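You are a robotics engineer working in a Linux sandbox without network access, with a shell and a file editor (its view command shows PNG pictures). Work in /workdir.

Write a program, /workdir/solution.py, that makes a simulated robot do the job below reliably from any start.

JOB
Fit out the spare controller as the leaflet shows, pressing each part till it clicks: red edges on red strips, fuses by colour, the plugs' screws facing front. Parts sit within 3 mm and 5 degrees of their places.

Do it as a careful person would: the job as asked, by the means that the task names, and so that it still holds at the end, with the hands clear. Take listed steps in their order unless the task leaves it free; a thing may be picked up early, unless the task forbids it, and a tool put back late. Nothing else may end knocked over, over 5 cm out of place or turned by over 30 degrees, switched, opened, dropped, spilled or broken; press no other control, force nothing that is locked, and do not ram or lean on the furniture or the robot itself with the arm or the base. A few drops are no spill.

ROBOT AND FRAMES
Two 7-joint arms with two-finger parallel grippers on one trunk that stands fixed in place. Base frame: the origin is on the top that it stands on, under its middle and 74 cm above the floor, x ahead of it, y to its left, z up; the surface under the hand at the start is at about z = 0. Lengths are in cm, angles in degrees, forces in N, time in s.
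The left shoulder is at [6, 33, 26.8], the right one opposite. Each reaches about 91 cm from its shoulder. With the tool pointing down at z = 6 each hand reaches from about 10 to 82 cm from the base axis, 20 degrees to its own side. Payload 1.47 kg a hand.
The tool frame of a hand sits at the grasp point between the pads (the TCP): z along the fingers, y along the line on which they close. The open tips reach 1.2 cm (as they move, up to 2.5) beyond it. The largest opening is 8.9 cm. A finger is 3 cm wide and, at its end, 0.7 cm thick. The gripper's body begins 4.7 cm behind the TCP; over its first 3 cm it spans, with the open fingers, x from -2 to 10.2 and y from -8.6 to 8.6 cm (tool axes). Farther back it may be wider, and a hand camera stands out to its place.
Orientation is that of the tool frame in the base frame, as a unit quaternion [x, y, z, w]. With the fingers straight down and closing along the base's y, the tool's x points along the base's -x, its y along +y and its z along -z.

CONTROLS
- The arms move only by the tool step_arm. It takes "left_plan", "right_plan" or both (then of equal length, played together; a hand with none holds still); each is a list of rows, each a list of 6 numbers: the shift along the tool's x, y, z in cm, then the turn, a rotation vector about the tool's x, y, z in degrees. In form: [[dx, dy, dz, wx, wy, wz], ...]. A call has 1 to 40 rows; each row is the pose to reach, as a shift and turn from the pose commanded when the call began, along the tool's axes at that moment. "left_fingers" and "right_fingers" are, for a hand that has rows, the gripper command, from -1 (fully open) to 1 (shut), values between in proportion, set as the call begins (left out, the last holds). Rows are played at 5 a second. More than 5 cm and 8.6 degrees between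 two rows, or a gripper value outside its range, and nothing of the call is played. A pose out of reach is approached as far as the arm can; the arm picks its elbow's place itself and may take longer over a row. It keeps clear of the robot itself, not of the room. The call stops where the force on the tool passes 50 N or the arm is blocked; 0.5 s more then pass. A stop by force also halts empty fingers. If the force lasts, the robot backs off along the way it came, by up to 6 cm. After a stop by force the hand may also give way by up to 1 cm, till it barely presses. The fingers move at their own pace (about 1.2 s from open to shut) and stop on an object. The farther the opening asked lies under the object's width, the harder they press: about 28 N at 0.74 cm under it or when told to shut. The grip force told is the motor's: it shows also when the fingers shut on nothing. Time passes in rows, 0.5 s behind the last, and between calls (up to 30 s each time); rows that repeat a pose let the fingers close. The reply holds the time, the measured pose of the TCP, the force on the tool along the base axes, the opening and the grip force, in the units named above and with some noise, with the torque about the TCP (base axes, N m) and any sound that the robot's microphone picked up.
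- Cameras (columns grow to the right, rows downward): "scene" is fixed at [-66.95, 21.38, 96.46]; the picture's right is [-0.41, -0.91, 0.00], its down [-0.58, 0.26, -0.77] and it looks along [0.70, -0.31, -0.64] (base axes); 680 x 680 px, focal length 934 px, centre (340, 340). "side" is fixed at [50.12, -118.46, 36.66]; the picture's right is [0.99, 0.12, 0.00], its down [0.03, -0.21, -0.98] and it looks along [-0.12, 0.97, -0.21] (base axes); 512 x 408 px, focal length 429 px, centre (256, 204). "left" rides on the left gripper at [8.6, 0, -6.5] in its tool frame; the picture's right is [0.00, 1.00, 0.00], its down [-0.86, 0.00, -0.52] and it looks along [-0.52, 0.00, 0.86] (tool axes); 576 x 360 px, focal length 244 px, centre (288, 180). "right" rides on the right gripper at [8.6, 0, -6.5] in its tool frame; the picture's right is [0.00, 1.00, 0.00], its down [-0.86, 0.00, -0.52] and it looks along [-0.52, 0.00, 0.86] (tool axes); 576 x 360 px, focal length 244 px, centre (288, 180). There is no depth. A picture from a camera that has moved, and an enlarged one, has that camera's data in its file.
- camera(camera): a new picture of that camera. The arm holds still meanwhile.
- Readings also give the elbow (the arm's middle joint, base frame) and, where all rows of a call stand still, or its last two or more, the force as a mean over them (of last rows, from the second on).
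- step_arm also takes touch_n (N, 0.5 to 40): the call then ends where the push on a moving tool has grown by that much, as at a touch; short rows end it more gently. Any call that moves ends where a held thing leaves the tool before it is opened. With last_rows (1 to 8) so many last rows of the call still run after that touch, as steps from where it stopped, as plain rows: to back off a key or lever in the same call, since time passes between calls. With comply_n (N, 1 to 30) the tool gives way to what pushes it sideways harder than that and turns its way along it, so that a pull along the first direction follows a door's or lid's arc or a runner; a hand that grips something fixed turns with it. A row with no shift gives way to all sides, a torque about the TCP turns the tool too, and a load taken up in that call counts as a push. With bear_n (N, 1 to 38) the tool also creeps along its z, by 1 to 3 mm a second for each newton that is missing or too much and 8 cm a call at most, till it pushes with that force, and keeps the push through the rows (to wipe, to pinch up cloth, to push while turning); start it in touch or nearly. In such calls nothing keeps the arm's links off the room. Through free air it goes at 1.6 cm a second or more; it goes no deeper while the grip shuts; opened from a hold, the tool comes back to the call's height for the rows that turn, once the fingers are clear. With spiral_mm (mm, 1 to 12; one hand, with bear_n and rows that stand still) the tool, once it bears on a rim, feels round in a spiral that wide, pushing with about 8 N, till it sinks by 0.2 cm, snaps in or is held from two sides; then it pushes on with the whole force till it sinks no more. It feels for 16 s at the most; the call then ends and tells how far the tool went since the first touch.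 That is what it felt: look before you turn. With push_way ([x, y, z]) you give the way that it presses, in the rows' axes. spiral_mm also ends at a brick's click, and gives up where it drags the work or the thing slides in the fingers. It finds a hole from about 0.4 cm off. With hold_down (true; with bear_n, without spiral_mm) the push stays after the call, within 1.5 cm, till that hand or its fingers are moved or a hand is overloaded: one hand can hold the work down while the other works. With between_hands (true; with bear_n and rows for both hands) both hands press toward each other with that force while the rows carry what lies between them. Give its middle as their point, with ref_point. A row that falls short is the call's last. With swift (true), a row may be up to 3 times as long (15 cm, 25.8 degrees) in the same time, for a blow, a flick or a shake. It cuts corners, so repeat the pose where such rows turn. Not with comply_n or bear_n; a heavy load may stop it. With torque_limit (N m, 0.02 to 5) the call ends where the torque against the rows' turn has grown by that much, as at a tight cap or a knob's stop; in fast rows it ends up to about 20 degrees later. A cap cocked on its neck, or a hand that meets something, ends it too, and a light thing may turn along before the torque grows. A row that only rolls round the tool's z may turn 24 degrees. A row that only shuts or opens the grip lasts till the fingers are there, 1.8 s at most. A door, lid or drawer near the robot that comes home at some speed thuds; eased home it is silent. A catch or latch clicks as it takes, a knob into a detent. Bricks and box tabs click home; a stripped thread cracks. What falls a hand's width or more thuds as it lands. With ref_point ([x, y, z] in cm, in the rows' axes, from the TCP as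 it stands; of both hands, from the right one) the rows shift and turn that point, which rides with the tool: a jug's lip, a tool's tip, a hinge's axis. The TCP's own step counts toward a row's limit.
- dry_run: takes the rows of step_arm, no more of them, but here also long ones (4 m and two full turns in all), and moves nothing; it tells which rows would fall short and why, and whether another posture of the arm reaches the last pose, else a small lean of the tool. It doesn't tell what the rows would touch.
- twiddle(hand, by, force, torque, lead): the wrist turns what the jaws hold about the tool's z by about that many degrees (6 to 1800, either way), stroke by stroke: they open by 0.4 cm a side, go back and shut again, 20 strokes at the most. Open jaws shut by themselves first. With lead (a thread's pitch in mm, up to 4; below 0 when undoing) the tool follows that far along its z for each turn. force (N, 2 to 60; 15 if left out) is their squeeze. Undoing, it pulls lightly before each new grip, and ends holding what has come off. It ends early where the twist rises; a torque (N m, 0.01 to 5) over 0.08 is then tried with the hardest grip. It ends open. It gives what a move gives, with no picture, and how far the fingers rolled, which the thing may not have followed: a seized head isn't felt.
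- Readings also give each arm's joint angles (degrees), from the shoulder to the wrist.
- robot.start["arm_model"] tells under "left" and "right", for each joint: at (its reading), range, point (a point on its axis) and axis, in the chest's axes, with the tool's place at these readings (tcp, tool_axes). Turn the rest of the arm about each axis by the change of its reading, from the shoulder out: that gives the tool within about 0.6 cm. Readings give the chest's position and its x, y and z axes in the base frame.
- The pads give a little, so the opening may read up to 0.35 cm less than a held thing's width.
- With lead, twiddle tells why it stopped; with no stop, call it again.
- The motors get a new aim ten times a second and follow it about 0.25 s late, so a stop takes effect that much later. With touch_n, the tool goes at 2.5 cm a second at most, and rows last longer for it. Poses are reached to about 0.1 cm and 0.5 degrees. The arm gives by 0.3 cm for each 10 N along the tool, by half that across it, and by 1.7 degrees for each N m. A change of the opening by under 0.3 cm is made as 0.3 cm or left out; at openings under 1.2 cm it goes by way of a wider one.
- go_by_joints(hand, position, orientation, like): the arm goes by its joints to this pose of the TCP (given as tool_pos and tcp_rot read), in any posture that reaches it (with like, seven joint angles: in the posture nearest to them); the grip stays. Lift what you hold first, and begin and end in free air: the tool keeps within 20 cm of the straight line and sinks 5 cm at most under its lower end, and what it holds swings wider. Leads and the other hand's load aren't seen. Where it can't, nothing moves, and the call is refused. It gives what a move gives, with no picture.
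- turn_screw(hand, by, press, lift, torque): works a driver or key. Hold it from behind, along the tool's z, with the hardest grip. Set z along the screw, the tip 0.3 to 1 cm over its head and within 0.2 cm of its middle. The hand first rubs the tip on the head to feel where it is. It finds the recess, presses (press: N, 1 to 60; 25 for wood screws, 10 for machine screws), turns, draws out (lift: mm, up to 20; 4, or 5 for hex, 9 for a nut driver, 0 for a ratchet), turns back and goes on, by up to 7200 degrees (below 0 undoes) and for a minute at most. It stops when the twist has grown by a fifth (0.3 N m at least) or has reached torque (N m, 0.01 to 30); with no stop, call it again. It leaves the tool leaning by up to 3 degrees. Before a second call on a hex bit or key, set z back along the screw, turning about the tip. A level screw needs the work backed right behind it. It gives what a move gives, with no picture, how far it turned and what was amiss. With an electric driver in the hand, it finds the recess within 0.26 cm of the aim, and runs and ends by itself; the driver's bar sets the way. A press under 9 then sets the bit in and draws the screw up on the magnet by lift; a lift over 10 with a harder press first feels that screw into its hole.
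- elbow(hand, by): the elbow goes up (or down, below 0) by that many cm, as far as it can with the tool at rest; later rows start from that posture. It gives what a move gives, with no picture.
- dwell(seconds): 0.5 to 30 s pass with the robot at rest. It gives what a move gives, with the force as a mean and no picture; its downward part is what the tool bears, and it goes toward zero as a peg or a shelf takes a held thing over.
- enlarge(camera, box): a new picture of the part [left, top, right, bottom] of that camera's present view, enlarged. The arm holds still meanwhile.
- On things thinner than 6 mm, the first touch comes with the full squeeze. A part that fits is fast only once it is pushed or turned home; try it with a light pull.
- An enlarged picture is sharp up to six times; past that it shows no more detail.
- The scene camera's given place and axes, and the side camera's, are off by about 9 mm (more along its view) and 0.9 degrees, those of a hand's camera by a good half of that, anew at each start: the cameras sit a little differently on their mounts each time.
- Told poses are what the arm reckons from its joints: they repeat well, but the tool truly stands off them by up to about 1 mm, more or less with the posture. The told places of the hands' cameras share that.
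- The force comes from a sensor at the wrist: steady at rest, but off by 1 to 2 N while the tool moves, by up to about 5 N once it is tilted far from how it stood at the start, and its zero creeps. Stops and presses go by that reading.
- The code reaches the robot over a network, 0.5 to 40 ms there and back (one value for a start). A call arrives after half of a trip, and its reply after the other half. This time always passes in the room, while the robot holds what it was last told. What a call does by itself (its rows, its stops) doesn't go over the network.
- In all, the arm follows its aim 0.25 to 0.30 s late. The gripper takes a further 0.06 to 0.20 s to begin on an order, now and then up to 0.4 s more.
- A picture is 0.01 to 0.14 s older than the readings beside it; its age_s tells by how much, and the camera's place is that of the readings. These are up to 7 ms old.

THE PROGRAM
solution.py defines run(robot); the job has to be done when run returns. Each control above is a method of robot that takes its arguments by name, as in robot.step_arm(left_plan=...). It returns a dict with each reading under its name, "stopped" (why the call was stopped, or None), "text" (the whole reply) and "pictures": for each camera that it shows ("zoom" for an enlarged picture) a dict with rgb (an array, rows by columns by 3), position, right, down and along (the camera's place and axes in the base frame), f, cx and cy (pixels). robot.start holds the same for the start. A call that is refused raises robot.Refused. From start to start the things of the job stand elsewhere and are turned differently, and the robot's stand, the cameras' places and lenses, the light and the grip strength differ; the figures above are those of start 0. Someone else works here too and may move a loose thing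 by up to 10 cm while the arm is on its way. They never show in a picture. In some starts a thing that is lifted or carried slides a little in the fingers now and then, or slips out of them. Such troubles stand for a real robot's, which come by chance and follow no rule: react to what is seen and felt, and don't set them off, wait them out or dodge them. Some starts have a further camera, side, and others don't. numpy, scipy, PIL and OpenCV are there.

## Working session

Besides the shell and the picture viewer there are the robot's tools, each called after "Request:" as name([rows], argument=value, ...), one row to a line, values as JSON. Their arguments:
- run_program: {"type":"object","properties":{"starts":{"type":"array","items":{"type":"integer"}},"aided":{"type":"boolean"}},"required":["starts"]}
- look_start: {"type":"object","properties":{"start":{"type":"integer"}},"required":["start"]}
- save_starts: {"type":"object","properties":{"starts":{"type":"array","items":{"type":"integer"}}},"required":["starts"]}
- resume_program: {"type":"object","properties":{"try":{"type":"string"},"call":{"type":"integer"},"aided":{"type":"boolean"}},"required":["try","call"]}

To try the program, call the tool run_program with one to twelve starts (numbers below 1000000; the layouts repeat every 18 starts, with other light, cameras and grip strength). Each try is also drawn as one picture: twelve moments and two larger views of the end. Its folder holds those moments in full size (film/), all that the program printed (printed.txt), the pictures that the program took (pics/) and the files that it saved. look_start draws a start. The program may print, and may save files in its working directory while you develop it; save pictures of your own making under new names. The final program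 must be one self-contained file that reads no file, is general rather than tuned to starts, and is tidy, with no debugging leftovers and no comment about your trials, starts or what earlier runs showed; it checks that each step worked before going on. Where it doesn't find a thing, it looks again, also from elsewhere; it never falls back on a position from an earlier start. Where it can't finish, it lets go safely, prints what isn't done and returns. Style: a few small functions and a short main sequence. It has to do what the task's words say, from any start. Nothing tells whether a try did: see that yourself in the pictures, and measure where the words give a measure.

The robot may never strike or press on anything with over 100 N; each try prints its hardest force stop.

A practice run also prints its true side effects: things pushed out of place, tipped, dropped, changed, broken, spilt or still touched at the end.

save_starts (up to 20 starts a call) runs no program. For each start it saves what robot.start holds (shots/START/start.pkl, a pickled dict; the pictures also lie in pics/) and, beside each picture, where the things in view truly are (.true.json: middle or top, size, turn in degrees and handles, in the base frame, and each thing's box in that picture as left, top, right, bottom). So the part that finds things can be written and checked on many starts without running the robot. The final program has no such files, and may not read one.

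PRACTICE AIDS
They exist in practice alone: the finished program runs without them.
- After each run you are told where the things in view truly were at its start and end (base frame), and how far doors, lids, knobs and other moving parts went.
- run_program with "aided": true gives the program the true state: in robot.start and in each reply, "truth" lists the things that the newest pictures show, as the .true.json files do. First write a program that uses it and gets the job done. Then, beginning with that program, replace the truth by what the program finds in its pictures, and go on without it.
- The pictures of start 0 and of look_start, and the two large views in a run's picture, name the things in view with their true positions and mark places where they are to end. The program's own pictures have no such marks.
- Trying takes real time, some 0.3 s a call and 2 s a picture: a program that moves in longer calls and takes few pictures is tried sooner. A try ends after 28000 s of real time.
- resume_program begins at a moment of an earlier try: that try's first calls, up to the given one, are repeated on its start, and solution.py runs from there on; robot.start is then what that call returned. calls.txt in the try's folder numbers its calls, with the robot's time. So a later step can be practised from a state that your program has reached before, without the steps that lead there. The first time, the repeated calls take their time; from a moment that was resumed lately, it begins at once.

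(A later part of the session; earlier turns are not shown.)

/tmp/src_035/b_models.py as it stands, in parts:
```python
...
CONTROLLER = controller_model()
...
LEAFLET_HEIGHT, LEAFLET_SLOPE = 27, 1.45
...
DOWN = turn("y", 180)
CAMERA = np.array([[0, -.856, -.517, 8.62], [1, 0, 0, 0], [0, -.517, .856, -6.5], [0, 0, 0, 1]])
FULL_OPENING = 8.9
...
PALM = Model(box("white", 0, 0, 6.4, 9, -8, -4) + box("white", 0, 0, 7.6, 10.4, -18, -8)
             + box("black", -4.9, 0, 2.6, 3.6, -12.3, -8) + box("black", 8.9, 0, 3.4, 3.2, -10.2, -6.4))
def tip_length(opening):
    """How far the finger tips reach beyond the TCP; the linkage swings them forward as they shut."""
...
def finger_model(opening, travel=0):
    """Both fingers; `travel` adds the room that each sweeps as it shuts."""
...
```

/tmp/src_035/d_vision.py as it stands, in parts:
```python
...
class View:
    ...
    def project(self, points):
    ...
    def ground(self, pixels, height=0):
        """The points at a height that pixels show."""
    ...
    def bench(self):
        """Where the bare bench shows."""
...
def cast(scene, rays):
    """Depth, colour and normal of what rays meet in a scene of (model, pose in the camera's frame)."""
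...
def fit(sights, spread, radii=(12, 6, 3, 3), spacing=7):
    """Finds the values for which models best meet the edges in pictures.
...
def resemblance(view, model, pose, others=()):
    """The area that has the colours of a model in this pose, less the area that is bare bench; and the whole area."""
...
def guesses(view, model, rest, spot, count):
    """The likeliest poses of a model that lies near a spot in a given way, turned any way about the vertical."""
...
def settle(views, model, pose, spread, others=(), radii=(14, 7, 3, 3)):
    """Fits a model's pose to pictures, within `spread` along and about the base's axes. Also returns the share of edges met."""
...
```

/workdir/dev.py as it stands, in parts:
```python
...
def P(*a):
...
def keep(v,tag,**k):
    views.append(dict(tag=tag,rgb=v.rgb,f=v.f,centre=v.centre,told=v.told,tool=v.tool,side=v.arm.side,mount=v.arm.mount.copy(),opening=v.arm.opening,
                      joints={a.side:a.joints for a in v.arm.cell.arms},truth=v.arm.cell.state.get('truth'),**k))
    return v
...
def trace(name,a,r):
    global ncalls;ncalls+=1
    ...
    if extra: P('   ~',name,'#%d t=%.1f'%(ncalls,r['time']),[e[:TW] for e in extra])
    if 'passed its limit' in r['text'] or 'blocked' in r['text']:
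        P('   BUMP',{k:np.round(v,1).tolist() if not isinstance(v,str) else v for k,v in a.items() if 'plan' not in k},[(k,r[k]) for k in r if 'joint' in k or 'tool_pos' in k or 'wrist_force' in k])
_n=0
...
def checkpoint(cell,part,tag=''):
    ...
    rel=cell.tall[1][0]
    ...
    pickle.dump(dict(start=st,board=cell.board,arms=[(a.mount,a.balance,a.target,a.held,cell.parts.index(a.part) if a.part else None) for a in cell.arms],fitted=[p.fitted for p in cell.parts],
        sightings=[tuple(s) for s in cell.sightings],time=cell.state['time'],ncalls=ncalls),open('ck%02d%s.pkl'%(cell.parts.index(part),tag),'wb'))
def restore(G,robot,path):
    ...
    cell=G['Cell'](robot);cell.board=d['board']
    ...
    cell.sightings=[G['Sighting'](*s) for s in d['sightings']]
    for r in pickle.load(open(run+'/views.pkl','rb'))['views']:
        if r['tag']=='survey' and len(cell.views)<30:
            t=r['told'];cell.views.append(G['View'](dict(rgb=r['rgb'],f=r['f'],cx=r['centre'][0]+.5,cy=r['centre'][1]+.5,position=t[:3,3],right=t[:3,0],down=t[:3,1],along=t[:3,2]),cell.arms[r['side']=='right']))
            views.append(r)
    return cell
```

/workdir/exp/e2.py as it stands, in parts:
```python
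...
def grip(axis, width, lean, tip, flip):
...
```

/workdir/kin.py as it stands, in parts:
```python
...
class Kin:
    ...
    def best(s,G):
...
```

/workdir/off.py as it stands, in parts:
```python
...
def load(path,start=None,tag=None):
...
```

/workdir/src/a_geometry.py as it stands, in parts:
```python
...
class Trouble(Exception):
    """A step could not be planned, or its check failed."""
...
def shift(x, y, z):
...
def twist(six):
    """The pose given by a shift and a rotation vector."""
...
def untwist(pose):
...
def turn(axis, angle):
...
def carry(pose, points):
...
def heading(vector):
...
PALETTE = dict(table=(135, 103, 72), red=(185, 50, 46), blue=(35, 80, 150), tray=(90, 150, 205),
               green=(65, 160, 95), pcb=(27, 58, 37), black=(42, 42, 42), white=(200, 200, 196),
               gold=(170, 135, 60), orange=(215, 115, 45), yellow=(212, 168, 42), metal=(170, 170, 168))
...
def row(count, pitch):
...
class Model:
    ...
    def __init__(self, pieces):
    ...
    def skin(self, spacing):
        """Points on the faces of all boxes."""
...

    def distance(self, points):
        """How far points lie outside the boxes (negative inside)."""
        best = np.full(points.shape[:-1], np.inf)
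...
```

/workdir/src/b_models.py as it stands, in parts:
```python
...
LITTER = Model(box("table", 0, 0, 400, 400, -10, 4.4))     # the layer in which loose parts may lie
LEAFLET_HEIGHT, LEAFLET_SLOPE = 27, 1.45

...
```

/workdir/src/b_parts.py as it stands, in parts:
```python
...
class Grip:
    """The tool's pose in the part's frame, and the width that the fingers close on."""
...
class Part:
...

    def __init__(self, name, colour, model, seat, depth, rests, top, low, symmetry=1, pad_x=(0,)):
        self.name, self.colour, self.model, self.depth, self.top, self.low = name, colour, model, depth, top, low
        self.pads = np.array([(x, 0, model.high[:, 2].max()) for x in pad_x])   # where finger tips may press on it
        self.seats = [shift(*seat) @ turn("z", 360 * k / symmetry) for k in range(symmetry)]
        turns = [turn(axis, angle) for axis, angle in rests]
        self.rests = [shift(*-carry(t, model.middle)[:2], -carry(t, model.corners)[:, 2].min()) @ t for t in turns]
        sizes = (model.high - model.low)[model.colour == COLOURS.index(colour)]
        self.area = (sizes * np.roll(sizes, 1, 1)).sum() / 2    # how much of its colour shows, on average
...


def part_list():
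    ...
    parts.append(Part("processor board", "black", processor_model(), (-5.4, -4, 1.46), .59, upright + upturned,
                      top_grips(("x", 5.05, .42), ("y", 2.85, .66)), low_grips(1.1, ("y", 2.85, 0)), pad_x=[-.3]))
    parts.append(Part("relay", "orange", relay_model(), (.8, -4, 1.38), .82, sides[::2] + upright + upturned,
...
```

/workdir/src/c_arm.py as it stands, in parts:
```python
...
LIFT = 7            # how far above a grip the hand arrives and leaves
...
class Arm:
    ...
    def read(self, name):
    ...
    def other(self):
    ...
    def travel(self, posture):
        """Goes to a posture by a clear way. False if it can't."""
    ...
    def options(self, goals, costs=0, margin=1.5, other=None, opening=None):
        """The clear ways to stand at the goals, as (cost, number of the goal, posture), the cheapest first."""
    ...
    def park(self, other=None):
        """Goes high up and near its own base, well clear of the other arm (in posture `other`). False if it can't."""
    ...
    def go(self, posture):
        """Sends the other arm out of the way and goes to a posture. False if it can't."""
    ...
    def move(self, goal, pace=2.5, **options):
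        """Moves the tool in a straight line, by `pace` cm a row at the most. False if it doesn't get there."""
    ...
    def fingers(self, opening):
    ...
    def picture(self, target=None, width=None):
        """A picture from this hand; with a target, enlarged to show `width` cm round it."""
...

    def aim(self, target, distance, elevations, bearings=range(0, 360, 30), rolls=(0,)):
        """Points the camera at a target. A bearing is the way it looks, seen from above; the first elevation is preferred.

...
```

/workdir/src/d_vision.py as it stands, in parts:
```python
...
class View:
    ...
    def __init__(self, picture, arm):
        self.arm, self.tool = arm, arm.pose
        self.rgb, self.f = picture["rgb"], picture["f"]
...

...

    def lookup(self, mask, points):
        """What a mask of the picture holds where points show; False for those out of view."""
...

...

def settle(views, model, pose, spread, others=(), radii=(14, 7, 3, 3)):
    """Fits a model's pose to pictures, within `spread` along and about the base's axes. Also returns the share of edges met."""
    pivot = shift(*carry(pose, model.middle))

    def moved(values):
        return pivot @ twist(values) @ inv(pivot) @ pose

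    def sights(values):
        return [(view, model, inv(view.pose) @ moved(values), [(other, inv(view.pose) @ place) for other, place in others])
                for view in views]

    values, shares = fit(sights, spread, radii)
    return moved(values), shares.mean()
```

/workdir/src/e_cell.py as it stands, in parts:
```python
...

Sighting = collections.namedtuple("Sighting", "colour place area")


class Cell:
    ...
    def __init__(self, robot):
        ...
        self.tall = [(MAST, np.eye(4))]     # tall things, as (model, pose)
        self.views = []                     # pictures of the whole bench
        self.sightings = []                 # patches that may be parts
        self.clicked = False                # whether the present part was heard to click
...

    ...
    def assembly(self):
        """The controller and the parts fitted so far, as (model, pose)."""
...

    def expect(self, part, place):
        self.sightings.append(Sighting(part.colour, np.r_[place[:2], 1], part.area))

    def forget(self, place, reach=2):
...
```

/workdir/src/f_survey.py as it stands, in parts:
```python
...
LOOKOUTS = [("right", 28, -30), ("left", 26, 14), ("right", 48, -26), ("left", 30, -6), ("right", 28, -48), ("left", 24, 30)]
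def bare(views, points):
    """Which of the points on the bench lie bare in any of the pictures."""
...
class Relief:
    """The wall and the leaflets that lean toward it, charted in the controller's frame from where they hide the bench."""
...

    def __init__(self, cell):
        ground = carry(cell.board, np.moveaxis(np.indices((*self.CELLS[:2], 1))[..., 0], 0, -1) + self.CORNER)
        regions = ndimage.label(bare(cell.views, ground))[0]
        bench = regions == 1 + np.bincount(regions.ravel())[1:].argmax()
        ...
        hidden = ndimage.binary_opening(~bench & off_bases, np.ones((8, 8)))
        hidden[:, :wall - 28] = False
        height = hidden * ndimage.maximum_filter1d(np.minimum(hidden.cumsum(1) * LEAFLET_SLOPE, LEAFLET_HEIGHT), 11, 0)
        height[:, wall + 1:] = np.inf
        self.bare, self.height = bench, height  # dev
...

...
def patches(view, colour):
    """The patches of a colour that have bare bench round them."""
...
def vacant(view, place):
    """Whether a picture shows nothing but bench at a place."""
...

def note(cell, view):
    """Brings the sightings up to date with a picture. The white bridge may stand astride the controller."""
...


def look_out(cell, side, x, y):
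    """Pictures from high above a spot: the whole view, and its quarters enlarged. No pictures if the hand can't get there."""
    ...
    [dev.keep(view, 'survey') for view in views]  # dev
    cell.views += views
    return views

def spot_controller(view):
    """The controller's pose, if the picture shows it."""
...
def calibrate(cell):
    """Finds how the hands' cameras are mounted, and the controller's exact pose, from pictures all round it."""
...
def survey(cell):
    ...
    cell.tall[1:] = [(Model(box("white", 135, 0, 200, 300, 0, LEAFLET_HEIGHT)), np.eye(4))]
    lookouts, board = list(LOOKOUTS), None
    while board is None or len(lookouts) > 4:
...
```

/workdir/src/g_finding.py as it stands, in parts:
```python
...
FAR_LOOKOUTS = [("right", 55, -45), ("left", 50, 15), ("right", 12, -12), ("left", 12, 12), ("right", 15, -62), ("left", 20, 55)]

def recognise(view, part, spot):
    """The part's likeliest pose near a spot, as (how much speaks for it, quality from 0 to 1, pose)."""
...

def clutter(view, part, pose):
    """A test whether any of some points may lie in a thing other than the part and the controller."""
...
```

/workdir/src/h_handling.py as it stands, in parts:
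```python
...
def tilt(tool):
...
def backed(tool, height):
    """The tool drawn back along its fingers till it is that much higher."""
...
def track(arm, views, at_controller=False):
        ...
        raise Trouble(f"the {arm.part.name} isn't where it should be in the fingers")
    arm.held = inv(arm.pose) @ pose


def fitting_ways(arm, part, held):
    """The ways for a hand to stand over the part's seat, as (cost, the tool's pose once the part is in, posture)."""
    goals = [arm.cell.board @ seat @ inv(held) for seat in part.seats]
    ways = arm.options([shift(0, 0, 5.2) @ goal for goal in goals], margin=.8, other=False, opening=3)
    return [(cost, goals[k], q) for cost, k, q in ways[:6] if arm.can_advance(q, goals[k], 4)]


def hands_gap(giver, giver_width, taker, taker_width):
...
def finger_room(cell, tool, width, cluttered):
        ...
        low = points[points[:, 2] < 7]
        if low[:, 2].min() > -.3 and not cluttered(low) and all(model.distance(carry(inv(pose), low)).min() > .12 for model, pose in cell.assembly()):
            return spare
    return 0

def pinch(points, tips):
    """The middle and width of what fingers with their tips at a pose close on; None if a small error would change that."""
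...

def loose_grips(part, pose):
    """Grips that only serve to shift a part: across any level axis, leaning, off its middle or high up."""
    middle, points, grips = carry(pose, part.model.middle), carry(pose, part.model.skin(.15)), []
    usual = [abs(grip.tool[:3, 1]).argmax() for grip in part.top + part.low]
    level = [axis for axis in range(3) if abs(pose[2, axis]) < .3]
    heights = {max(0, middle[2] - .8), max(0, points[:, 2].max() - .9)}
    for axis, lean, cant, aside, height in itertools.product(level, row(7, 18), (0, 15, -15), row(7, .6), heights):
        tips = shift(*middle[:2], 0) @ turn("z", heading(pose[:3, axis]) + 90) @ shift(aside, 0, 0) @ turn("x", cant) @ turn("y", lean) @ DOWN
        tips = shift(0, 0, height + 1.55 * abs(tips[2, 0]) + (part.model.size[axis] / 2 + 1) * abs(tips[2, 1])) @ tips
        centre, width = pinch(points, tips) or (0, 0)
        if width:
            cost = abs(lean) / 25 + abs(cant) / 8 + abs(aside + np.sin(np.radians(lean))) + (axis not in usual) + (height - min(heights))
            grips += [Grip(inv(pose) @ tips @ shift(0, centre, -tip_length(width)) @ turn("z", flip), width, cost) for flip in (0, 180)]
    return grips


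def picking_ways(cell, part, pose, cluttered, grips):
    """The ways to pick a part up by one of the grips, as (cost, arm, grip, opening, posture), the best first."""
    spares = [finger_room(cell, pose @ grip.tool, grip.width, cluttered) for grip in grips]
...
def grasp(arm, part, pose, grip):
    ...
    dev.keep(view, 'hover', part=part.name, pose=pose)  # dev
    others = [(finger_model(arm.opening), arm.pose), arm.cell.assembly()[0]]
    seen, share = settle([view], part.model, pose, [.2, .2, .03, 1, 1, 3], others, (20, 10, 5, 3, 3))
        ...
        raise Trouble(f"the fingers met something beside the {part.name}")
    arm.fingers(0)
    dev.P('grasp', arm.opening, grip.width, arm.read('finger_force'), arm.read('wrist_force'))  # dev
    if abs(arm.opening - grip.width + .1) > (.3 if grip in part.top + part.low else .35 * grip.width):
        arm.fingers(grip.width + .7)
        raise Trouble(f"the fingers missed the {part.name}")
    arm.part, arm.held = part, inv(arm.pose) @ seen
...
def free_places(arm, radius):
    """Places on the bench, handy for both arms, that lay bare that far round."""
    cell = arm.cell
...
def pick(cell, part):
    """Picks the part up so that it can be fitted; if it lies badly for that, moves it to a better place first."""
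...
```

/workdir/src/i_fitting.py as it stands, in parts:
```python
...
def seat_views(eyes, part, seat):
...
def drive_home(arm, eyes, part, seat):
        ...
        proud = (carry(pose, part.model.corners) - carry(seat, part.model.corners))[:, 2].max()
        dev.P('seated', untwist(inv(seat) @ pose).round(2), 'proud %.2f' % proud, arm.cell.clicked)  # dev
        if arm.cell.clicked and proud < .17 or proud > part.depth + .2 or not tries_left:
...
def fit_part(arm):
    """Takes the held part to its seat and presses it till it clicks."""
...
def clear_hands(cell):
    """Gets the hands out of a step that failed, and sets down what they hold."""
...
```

View /workdir/v/a.png

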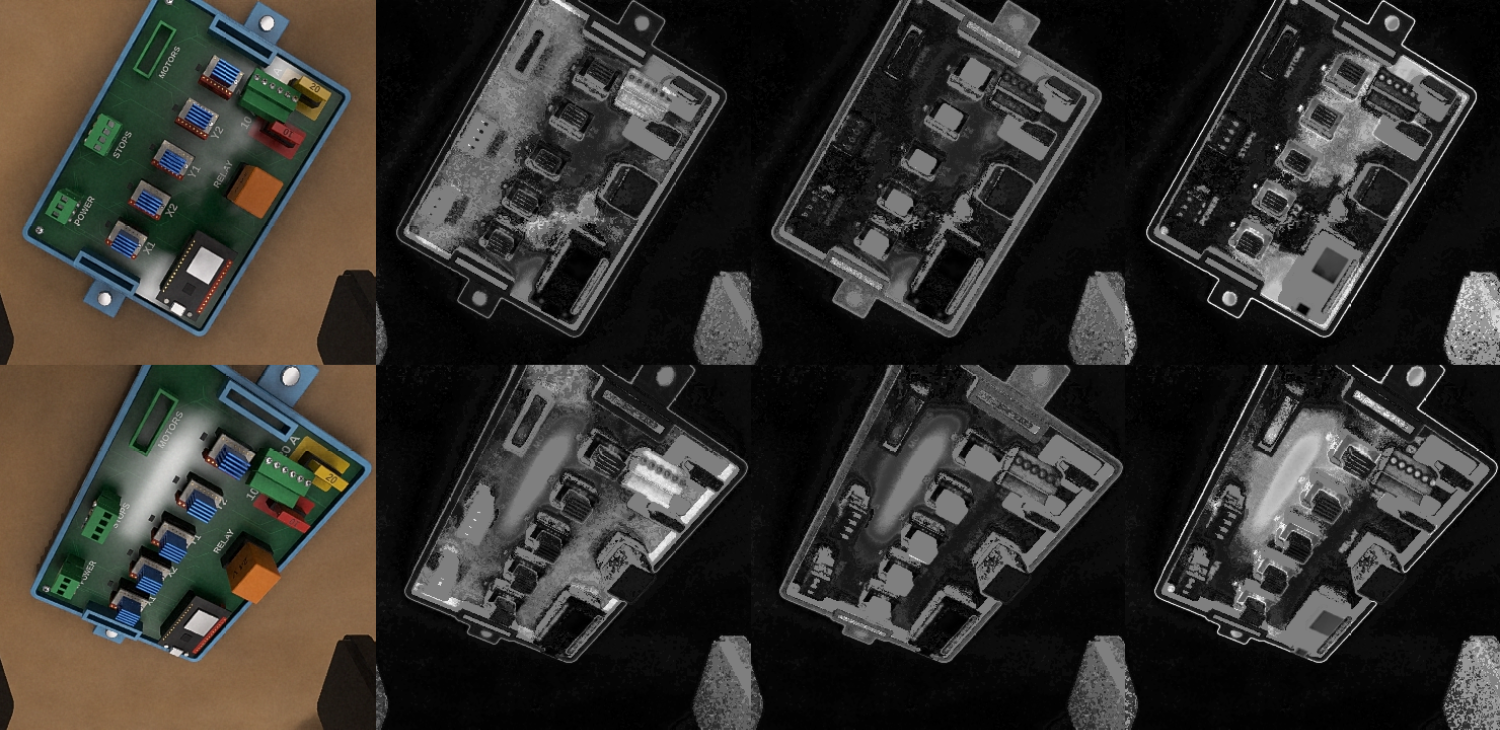

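```bash
cd /workdir; rm -rf /tmp/src_038; cp -r src /tmp/src_038; sed -i 's/pcb=(27, 58, 37)/pcb=(35, 90, 55)/' src/a_geometry.py /tmp/src_038/a_geometry.py
cat > /tmp/ed.py <<'E'
def sub(f,a,b,n=1):
    f='/workdir/src/'+f;s=open(f).read()
    assert s.count(a)>=1,(f,a[:60])
    assert n==0 or s.count(a)==n,(f,a[:60],s.count(a))
    open(f,'w').write(s.replace(a,b))
def between(f,a,b,new):
    f='/workdir/src/'+f;s=open(f).read()
    i=s.index(a);j=s.index(b,i) if b else len(s)
    open(f,'w').write(s[:i]+new+s[j:])
E
cp /tmp/ed.py /workdir/ed.py
python3 - <<'E'
from ed import *
sub('b_models.py','LEAFLET_HEIGHT, LEAFLET_SLOPE = 27, 1.45','LEAFLET_HEIGHT, LEAFLET_SLOPE = 27, 1.95')
# parts
sub('b_parts.py','symmetry=1, pad_x=(0,)):','symmetry=1, pad_x=(0,), pushes=(20, 24)):')
sub('b_parts.py','''        self.seats = [''','''        self.pushes = pushes        # the forces with which it may be pressed while in the fingers
        self.seats = [''')
sub('b_parts.py','pad_x=[-.3]))','pad_x=[-.3], pushes=()))')
sub('b_parts.py','''        turns = [turn(axis, angle) for axis, angle in rests]
        self.rests = [shift(*-carry(t, model.middle)[:2], -carry(t, model.corners)[:, 2].min()) @ t for t in turns]
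''','''        self.rests = [model.lying(turn(axis, angle)) for axis, angle in rests]
''')
sub('a_geometry.py','''    def distance(self, points):
        """How far points lie outside the boxes''','''    def lying(self, turned):
        """Its pose on the bench when turned in this way, with its middle over the origin."""
        return shift(*-carry(turned, self.middle)[:2], -carry(turned, self.corners)[:, 2].min()) @ turned

    def distance(self, points):
        """How far points lie outside the boxes''')
# arm
between('c_arm.py','    def aim(self','','''    def aim(self, target, distance, elevations, bearings=range(0, 360, 30), rolls=(0,), drawback=lambda camera: 0):
        """Points the camera at a target. A bearing is the way it looks, seen from above; the first elevation is preferred.

        `drawback` adds to the cost of a camera's pose. False if the hand can't get there.
        """
        angles = list(itertools.product(elevations, bearings, rolls))
        cameras = [shift(*target) @ turn("z", bearing + 90) @ turn("x", 90 + elevation) @ shift(0, 0, -distance) @ turn("z", roll)
                   for elevation, bearing, roll in angles]
        costs = [abs(angle[0] - elevations[0]) / 8 + drawback(camera) for angle, camera in zip(angles, cameras)]
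        return any(self.travel(posture) for _, _, posture in self.options(cameras @ inv(CAMERA @ self.mount), costs)[:8])

    def aim_anew(self, target, distance):
        """Points the camera at a target from another side than now. False if the hand can't get there."""
        now = (self.pose @ CAMERA)[:3, 2]
        return self.aim(target, distance, (52, 60, 44), drawback=lambda camera: 40 * max(0, camera[:3, 2] @ now - .87))
''')
# vision
sub('d_vision.py','self.arm, self.tool = arm, arm.pose','self.arm, self.posture = arm, arm.joints\n        self.tool = arm.pose  # dev')
sub('d_vision.py','''    def lookup(self, mask, points):''','''    def blank_unchanged(self, earlier):
        """Makes all that an earlier picture from about the same place shows as well count as bare bench."""
        pixels = np.indices(self.size[::-1])[::-1].reshape(2, -1).T
        source = earlier.project(self.ground(pixels, 2)).reshape(*self.size[::-1], 2).astype(np.float32)
        before = cv2.remap(earlier.tone, source, None, cv2.INTER_LINEAR, borderMode=cv2.BORDER_REPLICATE)
        change = np.maximum(self.tone - cv2.dilate(before, None), cv2.erode(before, None) - self.tone).max(-1)
        changed = ndimage.binary_closing(ndimage.binary_opening(cv2.blur(change, (3, 3)) > .06, np.ones((3, 3))), np.ones((5, 5)))
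        self.bench = self.bench | ~changed
        self.levels[~changed] = np.array(PALETTE["table"]) // 4

    def lookup(self, mask, points):''')
between('d_vision.py','def settle(','','''def settle(views, model, pose, spread, others=(), radii=(14, 7, 3, 3)):
    """Fits a model's pose to pictures, within `spread` along and about the base's axes. Also returns the share of edges met.

    All but the first picture may be a little out of place.
    """
    pivot = shift(*carry(pose, model.middle))

    def moved(values):
        return pivot @ twist(values[:6]) @ inv(pivot) @ pose

    def sights(values):
        eyes = [inv(view.pose) @ shift(*error) for view, error in zip(views, np.r_[0, 0, 0, values[6:]].reshape(-1, 3))]
        return [(view, model, eye @ moved(values), [(other, eye @ place) for other, place in others]) for view, eye in zip(views, eyes)]

    values, shares = fit(sights, np.r_[spread, np.full(3 * len(views) - 3, .08)], radii)
    return moved(values), shares.mean()


def facing(views, model, pose, others):
    """How much better (cm2) the colours of a model agree with pictures as it is than when turned half round."""
    def agreement(view, guess):
        return resemblance(view, model, settle([view], model, guess, [.1, .1, .1, 2, 2, 2], others, (7, 3))[0], others)[0]

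    return sum(agreement(view, pose) - agreement(view, pose @ turn("z", 180)) for view in views)
''')
# cell
sub('e_cell.py','''        self.views = []                     # pictures of the whole bench
''','''        self.room = None                    # for each point of BENCH, how far round it the bench lay bare
        self.references = []                # pictures of the controller from before the present part was handled
''')
sub('e_cell.py','''"colour place area")
''','''"colour place area")
BENCH = np.moveaxis(np.mgrid[0:70, -60:60, 0:1][..., 0], 0, -1).astype(float)
''')
sub('e_cell.py','''    def expect(self''','''    def off_controller(self, place):
        """How far a place lies beside the controller."""
        return CONTROLLER.distance(carry(inv(self.board), np.r_[place[:2], 1]))

    def expect(self''')
# survey
sub('f_survey.py','''    def __init__(self, cell):
        ground''','''    def __init__(self, cell, views):
        ground''')
sub('f_survey.py','bare(cell.views, ground)','bare(views, ground)')
sub('f_survey.py','''        hidden[:, :wall - 28] = False
        height = hidden * ndimage.maximum_filter1d(np.minimum(hidden.cumsum(1) * LEAFLET_SLOPE, LEAFLET_HEIGHT), 11, 0)
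''','''        hidden[:, :9 - self.CORNER[1]] = False
        height = hidden * ndimage.maximum_filter1d(np.minimum((hidden.cumsum(1) + 1) * LEAFLET_SLOPE, LEAFLET_HEIGHT), 11, 0)
''')
between('f_survey.py','def note(','def look_out','''def candidates(cell, view, colour):
    """The patches of a colour that are no part of the controller or a tall thing. The white bridge may stand astride the controller."""
    known = cell.tall + cell.assembly()[:colour != "white"]
    return [patch for patch in patches(view, colour) if cell.off_controller(patch.place) < 58
            and min(model.distance(carry(inv(pose), patch.place)) for model, pose in known) > .3]


def note(cell, view):
    """Brings the sightings up to date with a picture."""
    cell.sightings = [old for old in cell.sightings if not vacant(view, old.place)]
    for colour in sorted({part.colour for part in cell.parts if not part.fitted}):
        cell.sightings += candidates(cell, view, colour)


''')
sub('f_survey.py','''    cell.views += views
''','')
between('f_survey.py','    lookouts, board = list(LOOKOUTS), None','','''    lookouts, views, board = list(LOOKOUTS), [], None
    while board is None or len(lookouts) > 4:
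        if not lookouts:
            raise Trouble("the controller is nowhere in view")
        latest = look_out(cell, *lookouts.pop(0))
        board = spot_controller(latest[0]) if latest and board is None else board
        views += latest
    cell.board = board
    cell.tall[1] = Relief(cell, views), cell.board
    calibrate(cell)
    for lookout in lookouts:
        views += look_out(cell, *lookout)
    cell.tall[1] = Relief(cell, views), cell.board
    cell.room = ndimage.distance_transform_edt(bare(views, BENCH))
    for view in views:
        note(cell, view)
''')
# finding
between('g_finding.py','def recognise(','def clutter','''def tumbled(model, height):
    """Ways for a model to lie at any tilt, with its middle at a height."""
    turns = [turn("x", np.degrees(np.arccos(up))) @ turn("z", 137.5 * k) for k, up in enumerate(row(70, 2 / 70))]
    return [shift(0, 0, height) @ turned @ shift(*-model.middle) for turned in turns]


def recognise(views, part, spot, any_tilt=False):
    """The part's likeliest pose near a spot, as (how much speaks for it, quality from 0 to 1, pose)."""
    model, others, results = part.model, views[0].arm.cell.assembly(), []
    rests, spread = (tumbled(model, spot[2]), [.3, .3, .4, 10, 10, 10]) if any_tilt else (part.rests, [.3, .3, .1, 2, 2, 8])

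    def colours(pose):
        return np.sum([resemblance(view, model, pose, others) for view in views], 0)

    tries = [guess for rest in rests for guess in guesses(views[0], model, rest, spot, 2 if any_tilt else 4)]
    for guess in sorted(tries, key=lambda guess: -colours(guess)[0])[:24]:
        pose, share = settle(views, model, guess, spread, others, (14, 7, 5, 3, 3))
        alike, area = colours(pose)
        dev.P('  guess', part.name, untwist(pose).round(1), 'share %.2f alike %.2f of %.2f' % (share, alike, area))  # dev
        results.append((share ** 2 * alike, share * np.clip(alike / (area + .1) / .3, 0, 1), pose))
    evidence, quality, pose = max(results, key=lambda result: result[0])
    if len(part.seats) == 1 and facing(views, model, pose, others) < 0:
        pose = settle(views, model, pose @ turn("z", 180), spread, others)[0]
    return evidence, quality, pose


def look_at(cell, spot, distance):
    """Brings one hand's camera over a spot, and returns that arm."""
    for arm in sorted(cell.arms, key=lambda arm: abs(norm(spot - arm.base) - 40)):
        arm.other.park()
        arm.fingers(FULL_OPENING)
        if arm.aim(spot, distance, (85, 75, 62, 50)):
            return arm
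    return None


def inspect(cell, part, spot):
    """The part's pose and a test for clutter round it, if it lies on the bench at the spot; otherwise None."""
    cell.forget(spot)
    arm = look_at(cell, spot, 24)
    if arm is None:
        return None
    overview, width = arm.picture(spot, 20 + part.model.size[0]), 1.5 + 1.5 * norm(part.model.size)
    dev.keep(overview, 'wide', part=part.name, spot=spot)  # dev
    note(cell, overview)
    near = [patch for patch in candidates(cell, overview, part.colour) if norm(patch.place - spot) < 2.5]
    if near:
        spot = max(near, key=lambda patch: patch.area).place
    elif vacant(overview, spot) or cell.off_controller(spot) < 0 and part.colour != "white":
        return None
    views = [arm.picture(spot, width)]
    if arm.aim_anew(spot, 24):
        views.append(arm.picture(spot, width))
    [dev.keep(view, 'part', part=part.name, spot=spot, second=k) for k, view in enumerate(views)]  # dev
    rivals = {other.area: other for other in reversed(cell.parts) if other.colour == part.colour and not other.fitted}
    for any_tilt in (False, True)[:1 + (cell.setbacks > 1 and bool(near))]:
        (_, quality, pose), best = max(((recognise(views, rival, spot, any_tilt), rival) for rival in rivals.values()), key=lambda pair: pair[0][0])
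        dev.P('inspect', arm.side, spot.round(1), best.name, 'quality %.2f' % quality, 't=%.0f' % cell.state['time'], any_tilt)  # dev
        if quality > .42:
            return (pose, clutter(overview, part, pose)) if best.area == part.area else None
    return None


def take_references(cell):
    """Pictures the controller from two sides, so that a part that falls on it can be told from the rest."""
    middle = cell.board[:3, 3]
    arm = look_at(cell, middle, 28)
    cell.references = [arm.picture(middle, 24)] if arm else []
    if arm and arm.aim_anew(middle, 28):
        cell.references.append(arm.picture(middle, 24))
    [dev.keep(view, 'ref') for view in cell.references]  # dev


def search_controller(cell, part):
    """The part's pose and a test for clutter round it, if it has come to lie on or against the controller; otherwise None."""
    views, sights = [], []
    for earlier in cell.references:
        earlier.arm.fingers(FULL_OPENING)
        if not earlier.arm.go(earlier.posture):
            return None
        views.append(earlier.arm.picture(cell.board[:3, 3], 24))
        dev.keep(views[-1], 'again', part=part.name)  # dev
        views[-1].blank_unchanged(earlier)
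        near = [patch for patch in patches(views[-1], part.colour) if cell.off_controller(patch.place) < 3]
        dev.P('strays', near)  # dev
        if not near:
            return None
        sights.append(views[-1].project([max(near, key=lambda patch: patch.area).place]))
    if len(views) < 2:
        return None
    spots = min(([view.ground(pixel, height)[0] for view, pixel in zip(views, sights)] for height in np.arange(.6, 8, .2)),
                key=lambda pair: norm(pair[0] - pair[1]))
    _, quality, pose = recognise(views, part, spots[0], any_tilt=True)
    dev.P('stray', np.round(spots, 1).tolist(), untwist(pose).round(1), 'quality %.2f' % quality)  # dev
    return (pose, lambda points: False) if quality > .3 and cell.off_controller(spots[0]) < 1 else None


def locate(cell, part):
    """Inspects the sightings of the part's colour, the likeliest first; looks the bench over again when they run out."""
    if part.left_at is not None:
        pose, part.left_at = part.left_at, None
        return pose, lambda points: False
    found = search_controller(cell, part) if cell.setbacks else None
    lookouts, passed = LOOKOUTS + FAR_LOOKOUTS, []
    while not found:
        ranked = sorted(((abs(np.log(area / part.area)) + norm(place - cell.board[:3, 3]) / 60, *place)
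                         for colour, place, area in cell.sightings
                         if colour == part.colour and all(norm(place - spot) > 2 for spot in passed)))
        if ranked and ranked[0][0] < (2.2 if len(lookouts) > len(FAR_LOOKOUTS) else 3) and len(passed) < 30:
            passed.append(np.array(ranked[0][1:]))
            found = inspect(cell, part, passed[-1])
        elif lookouts:
            for view in look_out(cell, *lookouts.pop(0)):
                note(cell, view)
        else:
            raise Trouble(f"the {part.name} is nowhere to be found")
    return found


''')
E
grep -n "cell.views\|\.tool\b" src/*.py | grep -v grip | head -20
```

```text
src/b_parts.py:7:        self.tool, self.width, self.cost = tool, width, cost
src/c_arm.py:15:        self.tool = shift(*np.add(model["tcp"], chest))
src/c_arm.py:16:        self.tool[:3, :3] = Rotation.from_matrix(np.transpose(model["tool_axes"])).as_matrix()
src/c_arm.py:27:        return links[:, 6] @ self.tool, points + links[..., :3, 3], axes
src/d_vision.py:30:        self.tool = arm.pose  # dev
src/h_handling.py:160:    room = ndimage.distance_transform_edt(bare(cell.views, grid))[::3, ::3].ravel()
```

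```bash
cd /workdir; python3 - <<'E'
from ed import *
H='h_handling.py'
sub(H,'''    arm.held = inv(arm.pose) @ pose


def fitting_ways''','''    arm.held = inv(arm.pose) @ pose
    if len(arm.part.seats) == 1:
        margin = facing(views, arm.part.model, pose, [(finger_model(hand.opening), hand.pose) for hand in arm.cell.arms] + arm.cell.assembly())
        dev.P('facing', arm.part.name, len(views), at_controller, '%.3f' % margin)  # dev
        if margin < -.15 and at_controller:
            arm.held = arm.held @ turn("z", 180)
            raise Trouble(f"the {arm.part.name} faces the wrong way")


def fitting_ways''')
sub(H,'''        if low[:, 2].min() > -.3 and not cluttered(low) and all(model.distance(carry(inv(pose), low)).min() > .12 for model, pose in cell.assembly()):
            return spare
''','''        touches = (all(shape.distance(carry(inv(pose), low)).min() < .12 for shape in (model.hull, model)) for model, pose in cell.assembly())
        if low[:, 2].min() > -.3 and not cluttered(low) and not any(touches):
            return spare
''')
between(H,'def loose_grips','def picking_ways','''def loose_grips(part, pose):
    """Grips that only serve to shift a part: across any fairly level axis, leaning, off its middle or high up."""
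    middle, points, grips = carry(pose, part.model.middle), carry(pose, part.model.skin(.15)), []
    usual = [abs(grip.tool[:3, 1]).argmax() for grip in part.top + part.low]
    slopes = np.degrees(np.arcsin(np.clip(pose[2, :3], -1, 1)))
    heights = np.unique(np.maximum(0, [*middle[2] - [1.4, .8, .2], points[:, 2].max() - .9]))
    for axis, lean, cant, aside, height in itertools.product(np.flatnonzero(abs(slopes) < 37), row(7, 18), (0, 15, -15), row(7, .6), heights):
        level = shift(*middle[:2], 0) @ turn("z", heading(pose[:3, axis]) + 90) @ shift(aside, 0, 0)
        tips = level @ turn("x", cant - slopes[axis]) @ turn("y", lean) @ DOWN
        tips = shift(0, 0, height + 1.55 * abs(tips[2, 0]) + (part.model.size[axis] / 2 + 1) * abs(tips[2, 1])) @ tips
        centre, width = pinch(points, tips) or (0, 0)
        if width:
            cost = tilt(tips) / 25 + abs(cant) / 10 + abs(aside + np.sin(np.radians(lean))) + (axis not in usual) + height - heights[0]
            grips += [Grip(inv(pose) @ tips @ shift(0, centre, -tip_length(width)) @ turn("z", flip), width, cost) for flip in (0, 180)]
    return grips


''')
sub(H,'others = [(finger_model(arm.opening), arm.pose), arm.cell.assembly()[0]]','others = [(finger_model(arm.opening), arm.pose), *arm.cell.assembly()]')
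between(H,'''    arm.fingers(0)
    dev.P('grasp\'''','def put_down','''    loose = grip not in part.top + part.low
    leeway = .35 * grip.width if loose else .3
    arm.fingers(grip.width - leeway - .5)
    dev.P('grasp', arm.opening, grip.width, arm.read('finger_force'), arm.read('wrist_force'))  # dev
    if abs(arm.opening - grip.width + .1) > leeway:
        arm.fingers(grip.width + .7)
        raise Trouble(f"the fingers missed the {part.name}")
    arm.fingers(0)
    held = inv(arm.pose) @ seen
    if loose and not arm.move(backed(arm.target, 1), pace=.4, touch_n=8):
        arm.fingers(grip.width + .7)
        raise Trouble(f"the {part.name} is caught")
    arm.part, arm.held = part, held
    arm.cell.forget(carry(seen, part.model.middle))
    arm.move(backed(tool, LIFT), pace=1.5)


def free_places(cell, radius):
    """Places on the bench, handy for both arms, that lay bare that far round."""
    room, places = cell.room[::3, ::3].ravel(), BENCH[::3, ::3].reshape(-1, 3)
    for sighting in cell.sightings:
        room = np.minimum(room, norm(places - sighting.place, axis=1) - 1)
    room = np.minimum(room, np.min([model.distance(carry(inv(pose), places + [0, 0, 10])) - 5 for model, pose in cell.tall], 0))
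    awkward = sum(abs(norm(places - hand.base, axis=1) - 42) ** 2 / 200 for hand in cell.arms) + np.maximum(0, radius + 3 - room)
    return [places[k] for k in np.argsort(awkward) if room[k] > radius][:12]


''')
sub(H,'[shift(*-carry(former, part.model.middle)[:2], 0) @ former]','[part.model.lying(former)]')
sub(H,'free_places(arm, radius):\n        goals','free_places(cell, radius):\n        goals')
I='i_fitting.py'
between(I,'def watch','def bear','''def focus(part, seat):
    """The point that the cameras look at while a part goes in."""
    return carry(seat, part.model.middle * [1, 1, 0] + [0, 0, part.depth + .45])


def watch(arm, seat):
    """Brings the other hand's camera to where it sees the held part's foot over the seat. Returns the arms that see it."""
    part, hover = arm.part, shift(0, 0, arm.part.depth + .45) @ seat
    foot = carry(hover, part.model.corners[part.model.corners[:, 2] < part.depth + .1])
    screens = [(model, hover @ inv(arm.held)) for model in (PALM, finger_model(arm.opening))] + arm.cell.assembly()

    def hidden(camera):
        points = carry(inv(camera), foot)
        return 6 * (cast([(model, inv(camera) @ pose) for model, pose in screens], points / points[:, 2:])[0] < points[:, 2]).mean()

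    sides = heading(arm.pose[:3, 0]) + np.array([0, 30, -30, 55, -55, 125, -125, 150, -150])
    arm.other.fingers(FULL_OPENING)
    watching = arm.other.aim(focus(part, seat), 28, (35, 42), sides, (0, 90, 180, 270), hidden)
    dev.P('watch', watching, 'hidden %.2f' % (hidden(arm.other.pose @ CAMERA) / 6), 'own %.2f' % (hidden(hover @ inv(arm.held) @ CAMERA) / 6), 'bearing %.0f' % ((heading((arm.other.pose @ CAMERA)[:3, 2]) - sides[0] + 180) % 360 - 180))  # dev
    return [arm, arm.other] if watching else [arm]


''')
between(I,'def seat_views','def enter','''def seat_views(eyes, part, seat):
    return [eye.picture(focus(part, seat), 3 + norm(part.model.size)) for eye in eyes]


''')
sub(I,'[.05, .05, .2, 3, 3, 1]','[.05, .05, .2, 5, 5, 1]')
sub(I,'''        proud = (carry(pose, part.model.corners) - carry(seat, part.model.corners))[:, 2].max()
        dev.P('seated', untwist(inv(seat) @ pose).round(2), 'proud %.2f' % proud, arm.cell.clicked)  # dev
        if arm.cell.clicked and proud < .17 or proud > part.depth + .2 or not tries_left:
''','''        proud = (carry(pose, part.model.corners) - carry(seat, part.model.corners))[:, 2]
        dev.P('seated', untwist(inv(seat) @ pose).round(2), 'proud %.2f' % proud.max(), arm.cell.clicked)  # dev
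        if arm.cell.clicked and proud.max() < .17 or proud.mean() > part.depth or not tries_left:
''')
sub(I,'watch(arm, carry(seat, part.model.middle * [1, 1, 0] + [0, 0, part.depth + .45]))','watch(arm, seat)')
sub(I,'(15,) if cell.clicked else (20, 24))','(15,) if cell.clicked else part.pushes)')
sub(I,'''    for cell.setbacks in range(6):
        try:
            if cell.setbacks:
                clear_hands(cell)
''','''    for cell.setbacks in range(7):
        try:
            if cell.setbacks:
                clear_hands(cell)
            else:
                take_references(cell)
''')
E
python3 - <<'E'
s=open('/workdir/dev.py').read()
s=s.replace("""    for r in pickle.load(open(run+'/views.pkl','rb'))['views']:
        if r['tag']=='survey' and len(cell.views)<30:
            t=r['told'];cell.views.append(G['View'](dict(rgb=r['rgb'],f=r['f'],cx=r['centre'][0]+.5,cy=r['centre'][1]+.5,position=t[:3,3],right=t[:3,0],down=t[:3,1],along=t[:3,2]),cell.arms[r['side']=='right']))
            views.append(r)
""","""    def mk(r):
        t=r['told'];return G['View'](dict(rgb=r['rgb'],f=r['f'],cx=r['centre'][0]+.5,cy=r['centre'][1]+.5,position=t[:3,3],right=t[:3,0],down=t[:3,1],along=t[:3,2]),cell.arms[r['side']=='right'])
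    if 'room' in d:
        cell.room=d['room']
        for r in d['refs']:
            v=mk(r);v.posture=r['posture'];cell.references.append(v)
    else:
        V=[mk(r) for r in pickle.load(open(run+'/views.pkl','rb'))['views'] if r['tag']=='survey'][:30]
        cell.room=G['ndimage'].distance_transform_edt(G['bare'](V,G['BENCH']))
""")
s=s.replace("sightings=[tuple(s) for s in cell.sightings],","room=cell.room,refs=[dict(rgb=v.rgb,f=v.f,centre=v.centre,told=v.told,side=v.arm.side,posture=v.posture) for v in cell.references]*bool(tag),sightings=[tuple(s) for s in cell.sightings],")
s=s.replace("truth=v.arm.cell.state.get('truth'),","truth=v.arm.cell.state.get('truth'),fitted=[p.fitted for p in v.arm.cell.parts],")
open('/workdir/dev.py','w').write(s)
E
cat rec.py | head -40; python3 build.py
```

```text
# offline: re-run recognition on the saved inspections
from off import *
import sys
from multiprocessing import Pool
names={'stepper driver':0,'processor board':5,'relay':6,'red fuse':7,'yellow fuse':8,'small terminal plug':9,'medium terminal plug':10,'large terminal plug':11,'fan bridge':12,'fan':13}
RUNS={int(d.split('start')[1]):d.split('/')[-1] for d in glob.glob('/workdir/runs/03[34]_start*')}
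def inspections(s):
    dev.views.clear()
    cell,recs=back(RUNS[s]+'/ck00')
    out=[]
    for k,r in enumerate(recs):
        if r['tag']=='wide':
            z=recs[k+1] if k+1<len(recs) and recs[k+1]['tag']=='part' else None
            out.append((r['true'],cell.parts[names[r['true']['name']]],r,z))
    return cell,out
1625 lines
```

```bash
cd /workdir; cat > exp/e41.py <<'E'
_rng=np.random.default_rng(5)
def install(cell, part):
    arm=pick(cell, part)
    k=cell.parts.index(part)
    if not cell.setbacks and k not in (0,1,3):
        for _,goal,q in fitting_ways(arm,part,arm.held):
            if arm.go(q): break
        rng=np.random.default_rng(int(abs(cell.board[0,3])*1e4)+k)
        p=carry(cell.board,np.r_[rng.uniform([-6,-4],[6,4]),0])
        arm.move(shift(*(p-arm.pose[:3,3])[:2],3)@arm.target)
        arm.part=None;arm.fingers(FULL_OPENING);cell.expect(part,p)
        raise Trouble('test drop')
    fit_part(arm)
_persist=persist
def persist(step,cell,part):
    try: _persist(step,cell,part)
    except Trouble as t:
        dev.P('TROUBLE GIVEN UP',t);clear_hands(cell)
E
python3 build.py exp/e41.py
```

```text
1645 lines
```

Request:
run_program(starts=[20,39,24,25], aided=true)

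```text
start 20: the simulator could not run this start; take another

start 39: the program ran to its end; ended at 4995 s after 2962 calls; force stops 0; side effects: none; picture: runs/039_start39/film.png
truly, at the start (base frame, cm): stepper driver middle [25.7, -26.0, 0.7], turned 83.0 degrees; stepper driver middle [18.6, -2.4, 0.7], turned 110.0 degrees; stepper driver middle [29.5, -12.7, 0.7], turned -62.0 degrees; stepper driver middle [50.9, -30.0, 0.7], turned 169.0 degrees; stepper driver middle [46.9, -19.7, 0.7], turned -154.0 degrees; processor board middle [36.8, -8.0, 0.7], turned -94.0 degrees; relay middle [26.6, -4.3, 0.9], turned -134.0 degrees; red fuse middle [57.0, -55.8, 1.4], turned -18.0 degrees; yellow fuse middle [52.0, -44.0, 0.2], turned -88.0 degrees; small terminal plug middle [43.0, -45.0, 1.1], turned -22.0 degrees; medium terminal plug middle [33.0, -38.4, 0.7], turned -144.0 degrees; large terminal plug middle [50.6, -15.8, 0.7], turned -73.0 degrees; fan bridge middle [76.0, -28.4, 2.2], turned -54.0 degrees; fan middle [57.7, -37.3, 0.8], turned 128.0 degrees; controller leaflet middle [55.2, 2.0, 13.3], turned -50.0 degrees; fuse holder middle [55.1, -55.2, 0.6], turned -18.0 degrees
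truly, at the end (base frame, cm): stepper driver middle [37.8, -21.3, 1.9], turned 45.0 degrees; stepper driver middle [38.9, -25.8, 2.6], turned -46.0 degrees; stepper driver middle [35.0, -21.9, 2.7], turned -46.0 degrees; stepper driver middle [37.0, -23.8, 2.6], turned -45.0 degrees; stepper driver middle [33.0, -19.9, 2.6], turned -45.0 degrees; processor board middle [29.7, -23.4, 2.1], turned -45.0 degrees; relay middle [34.1, -27.8, 3.0], turned 135.0 degrees; red fuse middle [34.5, -17.9, 1.4], turned -62.0 degrees; yellow fuse middle [38.8, -32.4, 2.4], turned 135.0 degrees; small terminal plug middle [33.5, -24.9, 2.0], turned 65.0 degrees; medium terminal plug middle [37.3, -27.4, 1.9], turned 52.0 degrees; large terminal plug middle [43.5, -24.4, 2.4], turned -45.0 degrees; fan bridge middle [37.0, -23.8, 3.4], turned -45.0 degrees; fan middle [37.0, -23.8, 5.8], turned 45.0 degrees
stepper driver 3: test drop
stepper driver 4: the stepper driver 4 slipped out of the fingers
stepper driver 4: the fingers missed the stepper driver 4
stepper driver 5: the stepper driver 5 is nowhere to be found
stepper driver 5: the stepper driver 5 is nowhere to be found
stepper driver 5: the stepper driver 5 is nowhere to be found
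stepper driver 5: the stepper driver 5 is nowhere to be found
stepper driver 5: the stepper driver 5 is nowhere to be found
stepper driver 5: the stepper driver 5 is nowhere to be found
stepper driver 5: the stepper driver 5 is nowhere to be found
processor board: test drop
processor board: the hands find no way to pass the processor board
relay: test drop
relay: the relay slipped out of the fingers
red fuse: test drop
red fuse: no hand can get at the red fuse
red fuse: no hand can get at the red fuse
red fuse: no hand can get at the red fuse
red fuse: no hand can get at the red fuse
red fuse: no hand can get at the red fuse
red fuse: no hand can get at the red fuse
yellow fuse: the yellow fuse is nowhere to be found
3-pole plug: test drop
3-pole plug: the 3-pole plug is nowhere to be found
3-pole plug: the 3-pole plug is nowhere to be found
3-pole plug: the 3-pole plug is no longer where it was
3-pole plug: the 3-pole plug is nowhere to be found
3-pole plug: the 3-pole plug is nowhere to be found
3-pole plug: the 3-pole plug is nowhere to be found
4-pole plug: test drop
4-pole plug: no hand can get at the 4-pole plug
4-pole plug: no hand can get at the 4-pole plug
4-pole plug: no hand can get at the 4-pole plug
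4-pole plug: no hand can get at the 4-pole plug
4-pole plug: no hand can get at the 4-pole plug
4-pole plug: no hand can get at the 4-pole plug
6-pole plug: test drop
6-pole plug: the 6-pole plug is no longer where it was
fan bridge: test drop
fan bridge: the fan bridge is no longer where it was
fan: test drop

start 24: the program ran to its end; ended at 5467 s after 3135 calls; force stops 2, the hardest at 50 N; side effects: none; picture: runs/039_start24/film.png
truly, at the start (base frame, cm): stepper driver middle [18.6, -13.4, 0.7], turned -145.0 degrees; stepper driver middle [3.9, 15.9, 0.7], turned -121.0 degrees; stepper driver middle [16.8, -0.9, 0.7], turned -7.0 degrees; stepper driver middle [34.8, -31.4, 0.7], turned 175.0 degrees; stepper driver middle [50.4, -15.4, 0.7], turned -155.0 degrees; processor board middle [6.0, 6.4, 0.7], turned -153.0 degrees; relay middle [24.7, 18.3, 0.9], turned -135.0 degrees; red fuse middle [46.8, -48.2, 1.4], turned -75.0 degrees; yellow fuse middle [47.2, -30.1, 0.2], turned -19.0 degrees; small terminal plug middle [50.5, -28.2, 1.1], turned -72.0 degrees; medium terminal plug middle [44.3, -25.1, 1.1], turned -10.0 degrees; large terminal plug middle [42.8, -34.8, 1.1], turned -55.0 degrees; fan bridge middle [67.6, -16.9, 2.2], turned -131.0 degrees; fan middle [63.0, -38.7, 0.8], turned 84.0 degrees; controller leaflet middle [51.2, 4.7, 13.3], turned -42.0 degrees; fuse holder middle [46.2, -46.3, 0.6], turned -75.0 degrees
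truly, at the end (base frame, cm): 
stepper driver 2: the stepper driver 2 slipped out of the fingers
stepper driver 3: test drop
stepper driver 5: test drop
stepper driver 5: the stepper driver 5 is nowhere to be found
stepper driver 5: the stepper driver 5 is nowhere to be found
stepper driver 5: the stepper driver 5 is nowhere to be found
stepper driver 5: the stepper driver 5 is nowhere to be found
stepper driver 5: the stepper driver 5 is nowhere to be found
stepper driver 5: the stepper driver 5 is nowhere to be found
processor board: test drop
processor board: the fingers met something beside the processor board
processor board: the fingers met something beside the processor board
processor board: the fingers met something beside the processor board
processor board: the fingers met something beside the processor board
processor board: the fingers met something beside the processor board
processor board: the fingers met something beside the processor board
relay: test drop
red fuse: test drop
yellow fuse: test drop
yellow fuse: the fingers missed the yellow fuse
yellow fuse: the fingers missed the yellow fuse
yellow fuse: the fingers missed the yellow fuse
yellow fuse: the fingers missed the yellow fuse
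yellow fuse: the fingers missed the yellow fuse
yellow fuse: no hand can get at the yellow fuse
3-pole plug: test drop
3-pole plug: the 3-pole plug isn't where it should be in the fingers
4-pole plug: test drop
6-pole plug: test drop
6-pole plug: the 6-pole plug is no longer where it was
6-pole plug: the fingers missed the 6-pole plug
6-pole plug: the 6-pole plug is no longer where it was
6-pole plug: the 6-pole plug is nowhere to be found
6-pole plug: the 6-pole plug is no longer where it was
6-pole plug: the fingers met something beside the 6-pole plug
fan bridge: test drop
fan bridge: the fingers missed the fan bridge
fan bridge: the fingers missed the fan bridge
fan bridge: the fingers missed the fan bridge
fan bridge: the fingers missed the fan bridge
fan bridge: the fingers missed the fan bridge
fan bridge: the fingers missed the fan bridge
fan: test drop
fan: the fan is nowhere to be found
fan: the fan slipped out of the fingers
fan: the hands find no way to pass the fan
fan: the hands find no way to pass the fan
fan: the fan didn't click
fan: the fan didn't click

start 25: the program ran to its end; ended at 55 s after 42 calls; force stops 0; side effects: none; picture: runs/039_start25/film.png
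truly, at the start (base frame, cm): stepper driver middle [21.7, 25.0, 0.7], turned 123.0 degrees; stepper driver middle [26.7, -2.5, 0.7], turned 117.0 degrees; stepper driver middle [8.3, 21.6, 0.7], turned -66.0 degrees; stepper driver middle [8.5, 8.9, 0.7], turned 144.0 degrees; stepper driver middle [28.3, -22.0, 0.7], turned -167.0 degrees; processor board middle [24.9, 29.7, 0.7], turned 178.0 degrees; relay middle [31.6, 10.5, 0.9], turned -124.0 degrees; red fuse middle [19.8, -39.8, 0.2], turned -82.0 degrees; yellow fuse middle [20.7, -32.1, 1.4], turned -113.0 degrees; small terminal plug middle [27.8, -12.3, 1.1], turned -105.0 degrees; medium terminal plug middle [21.9, -19.3, 0.7], turned 62.0 degrees; large terminal plug middle [13.4, -18.2, 1.1], turned -73.0 degrees; fan bridge middle [42.4, -35.3, 2.2], turned 174.0 degrees; fan middle [30.8, -47.0, 0.8], turned -136.0 degrees; controller leaflet middle [49.0, -2.8, 13.3], turned -92.0 degrees; fuse holder middle [19.9, -33.9, 0.6], turned -113.0 degrees
truly, at the end (base frame, cm): stepper driver middle [21.7, 25.0, 0.7], turned 123.0 degrees; stepper driver middle [26.7, -2.5, 0.7], turned 117.0 degrees; stepper driver middle [8.3, 21.6, 0.7], turned -66.0 degrees; stepper driver middle [8.5, 8.9, 0.7], turned 144.0 degrees; stepper driver middle [28.3, -22.0, 0.7], turned -167.0 degrees; processor board middle [24.9, 29.7, 0.7], turned 178.0 degrees; relay middle [31.6, 10.5, 0.9], turned -124.0 degrees; red fuse middle [19.8, -39.8, 0.2], turned -82.0 degrees; yellow fuse middle [20.7, -32.1, 1.4], turned -113.0 degrees; small terminal plug middle [27.8, -12.3, 1.1], turned -105.0 degrees; medium terminal plug middle [21.9, -19.3, 0.7], turned 62.0 degrees; large terminal plug middle [13.4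, -18.2, 1.1], turned -73.0 degrees; fan bridge middle [42.4, -35.3, 2.2], turned 174.0 degrees; fan middle [30.8, -47.0, 0.8], turned -136.0 degrees; fuse holder middle [19.9, -33.9, 0.6], turned -113.0 degrees; belt idler middle [19.2, -53.5, 0.6], turned -90.0 degrees
Stopped: the controller can't be seen well enough. Not fitted: stepper driver 1, stepper driver 2, stepper driver 3, stepper driver 4, stepper driver 5, processor board, relay, red fuse, yellow fuse, 3-pole plug, 4-pole plug, 6-pole plug, fan bridge, fan
```

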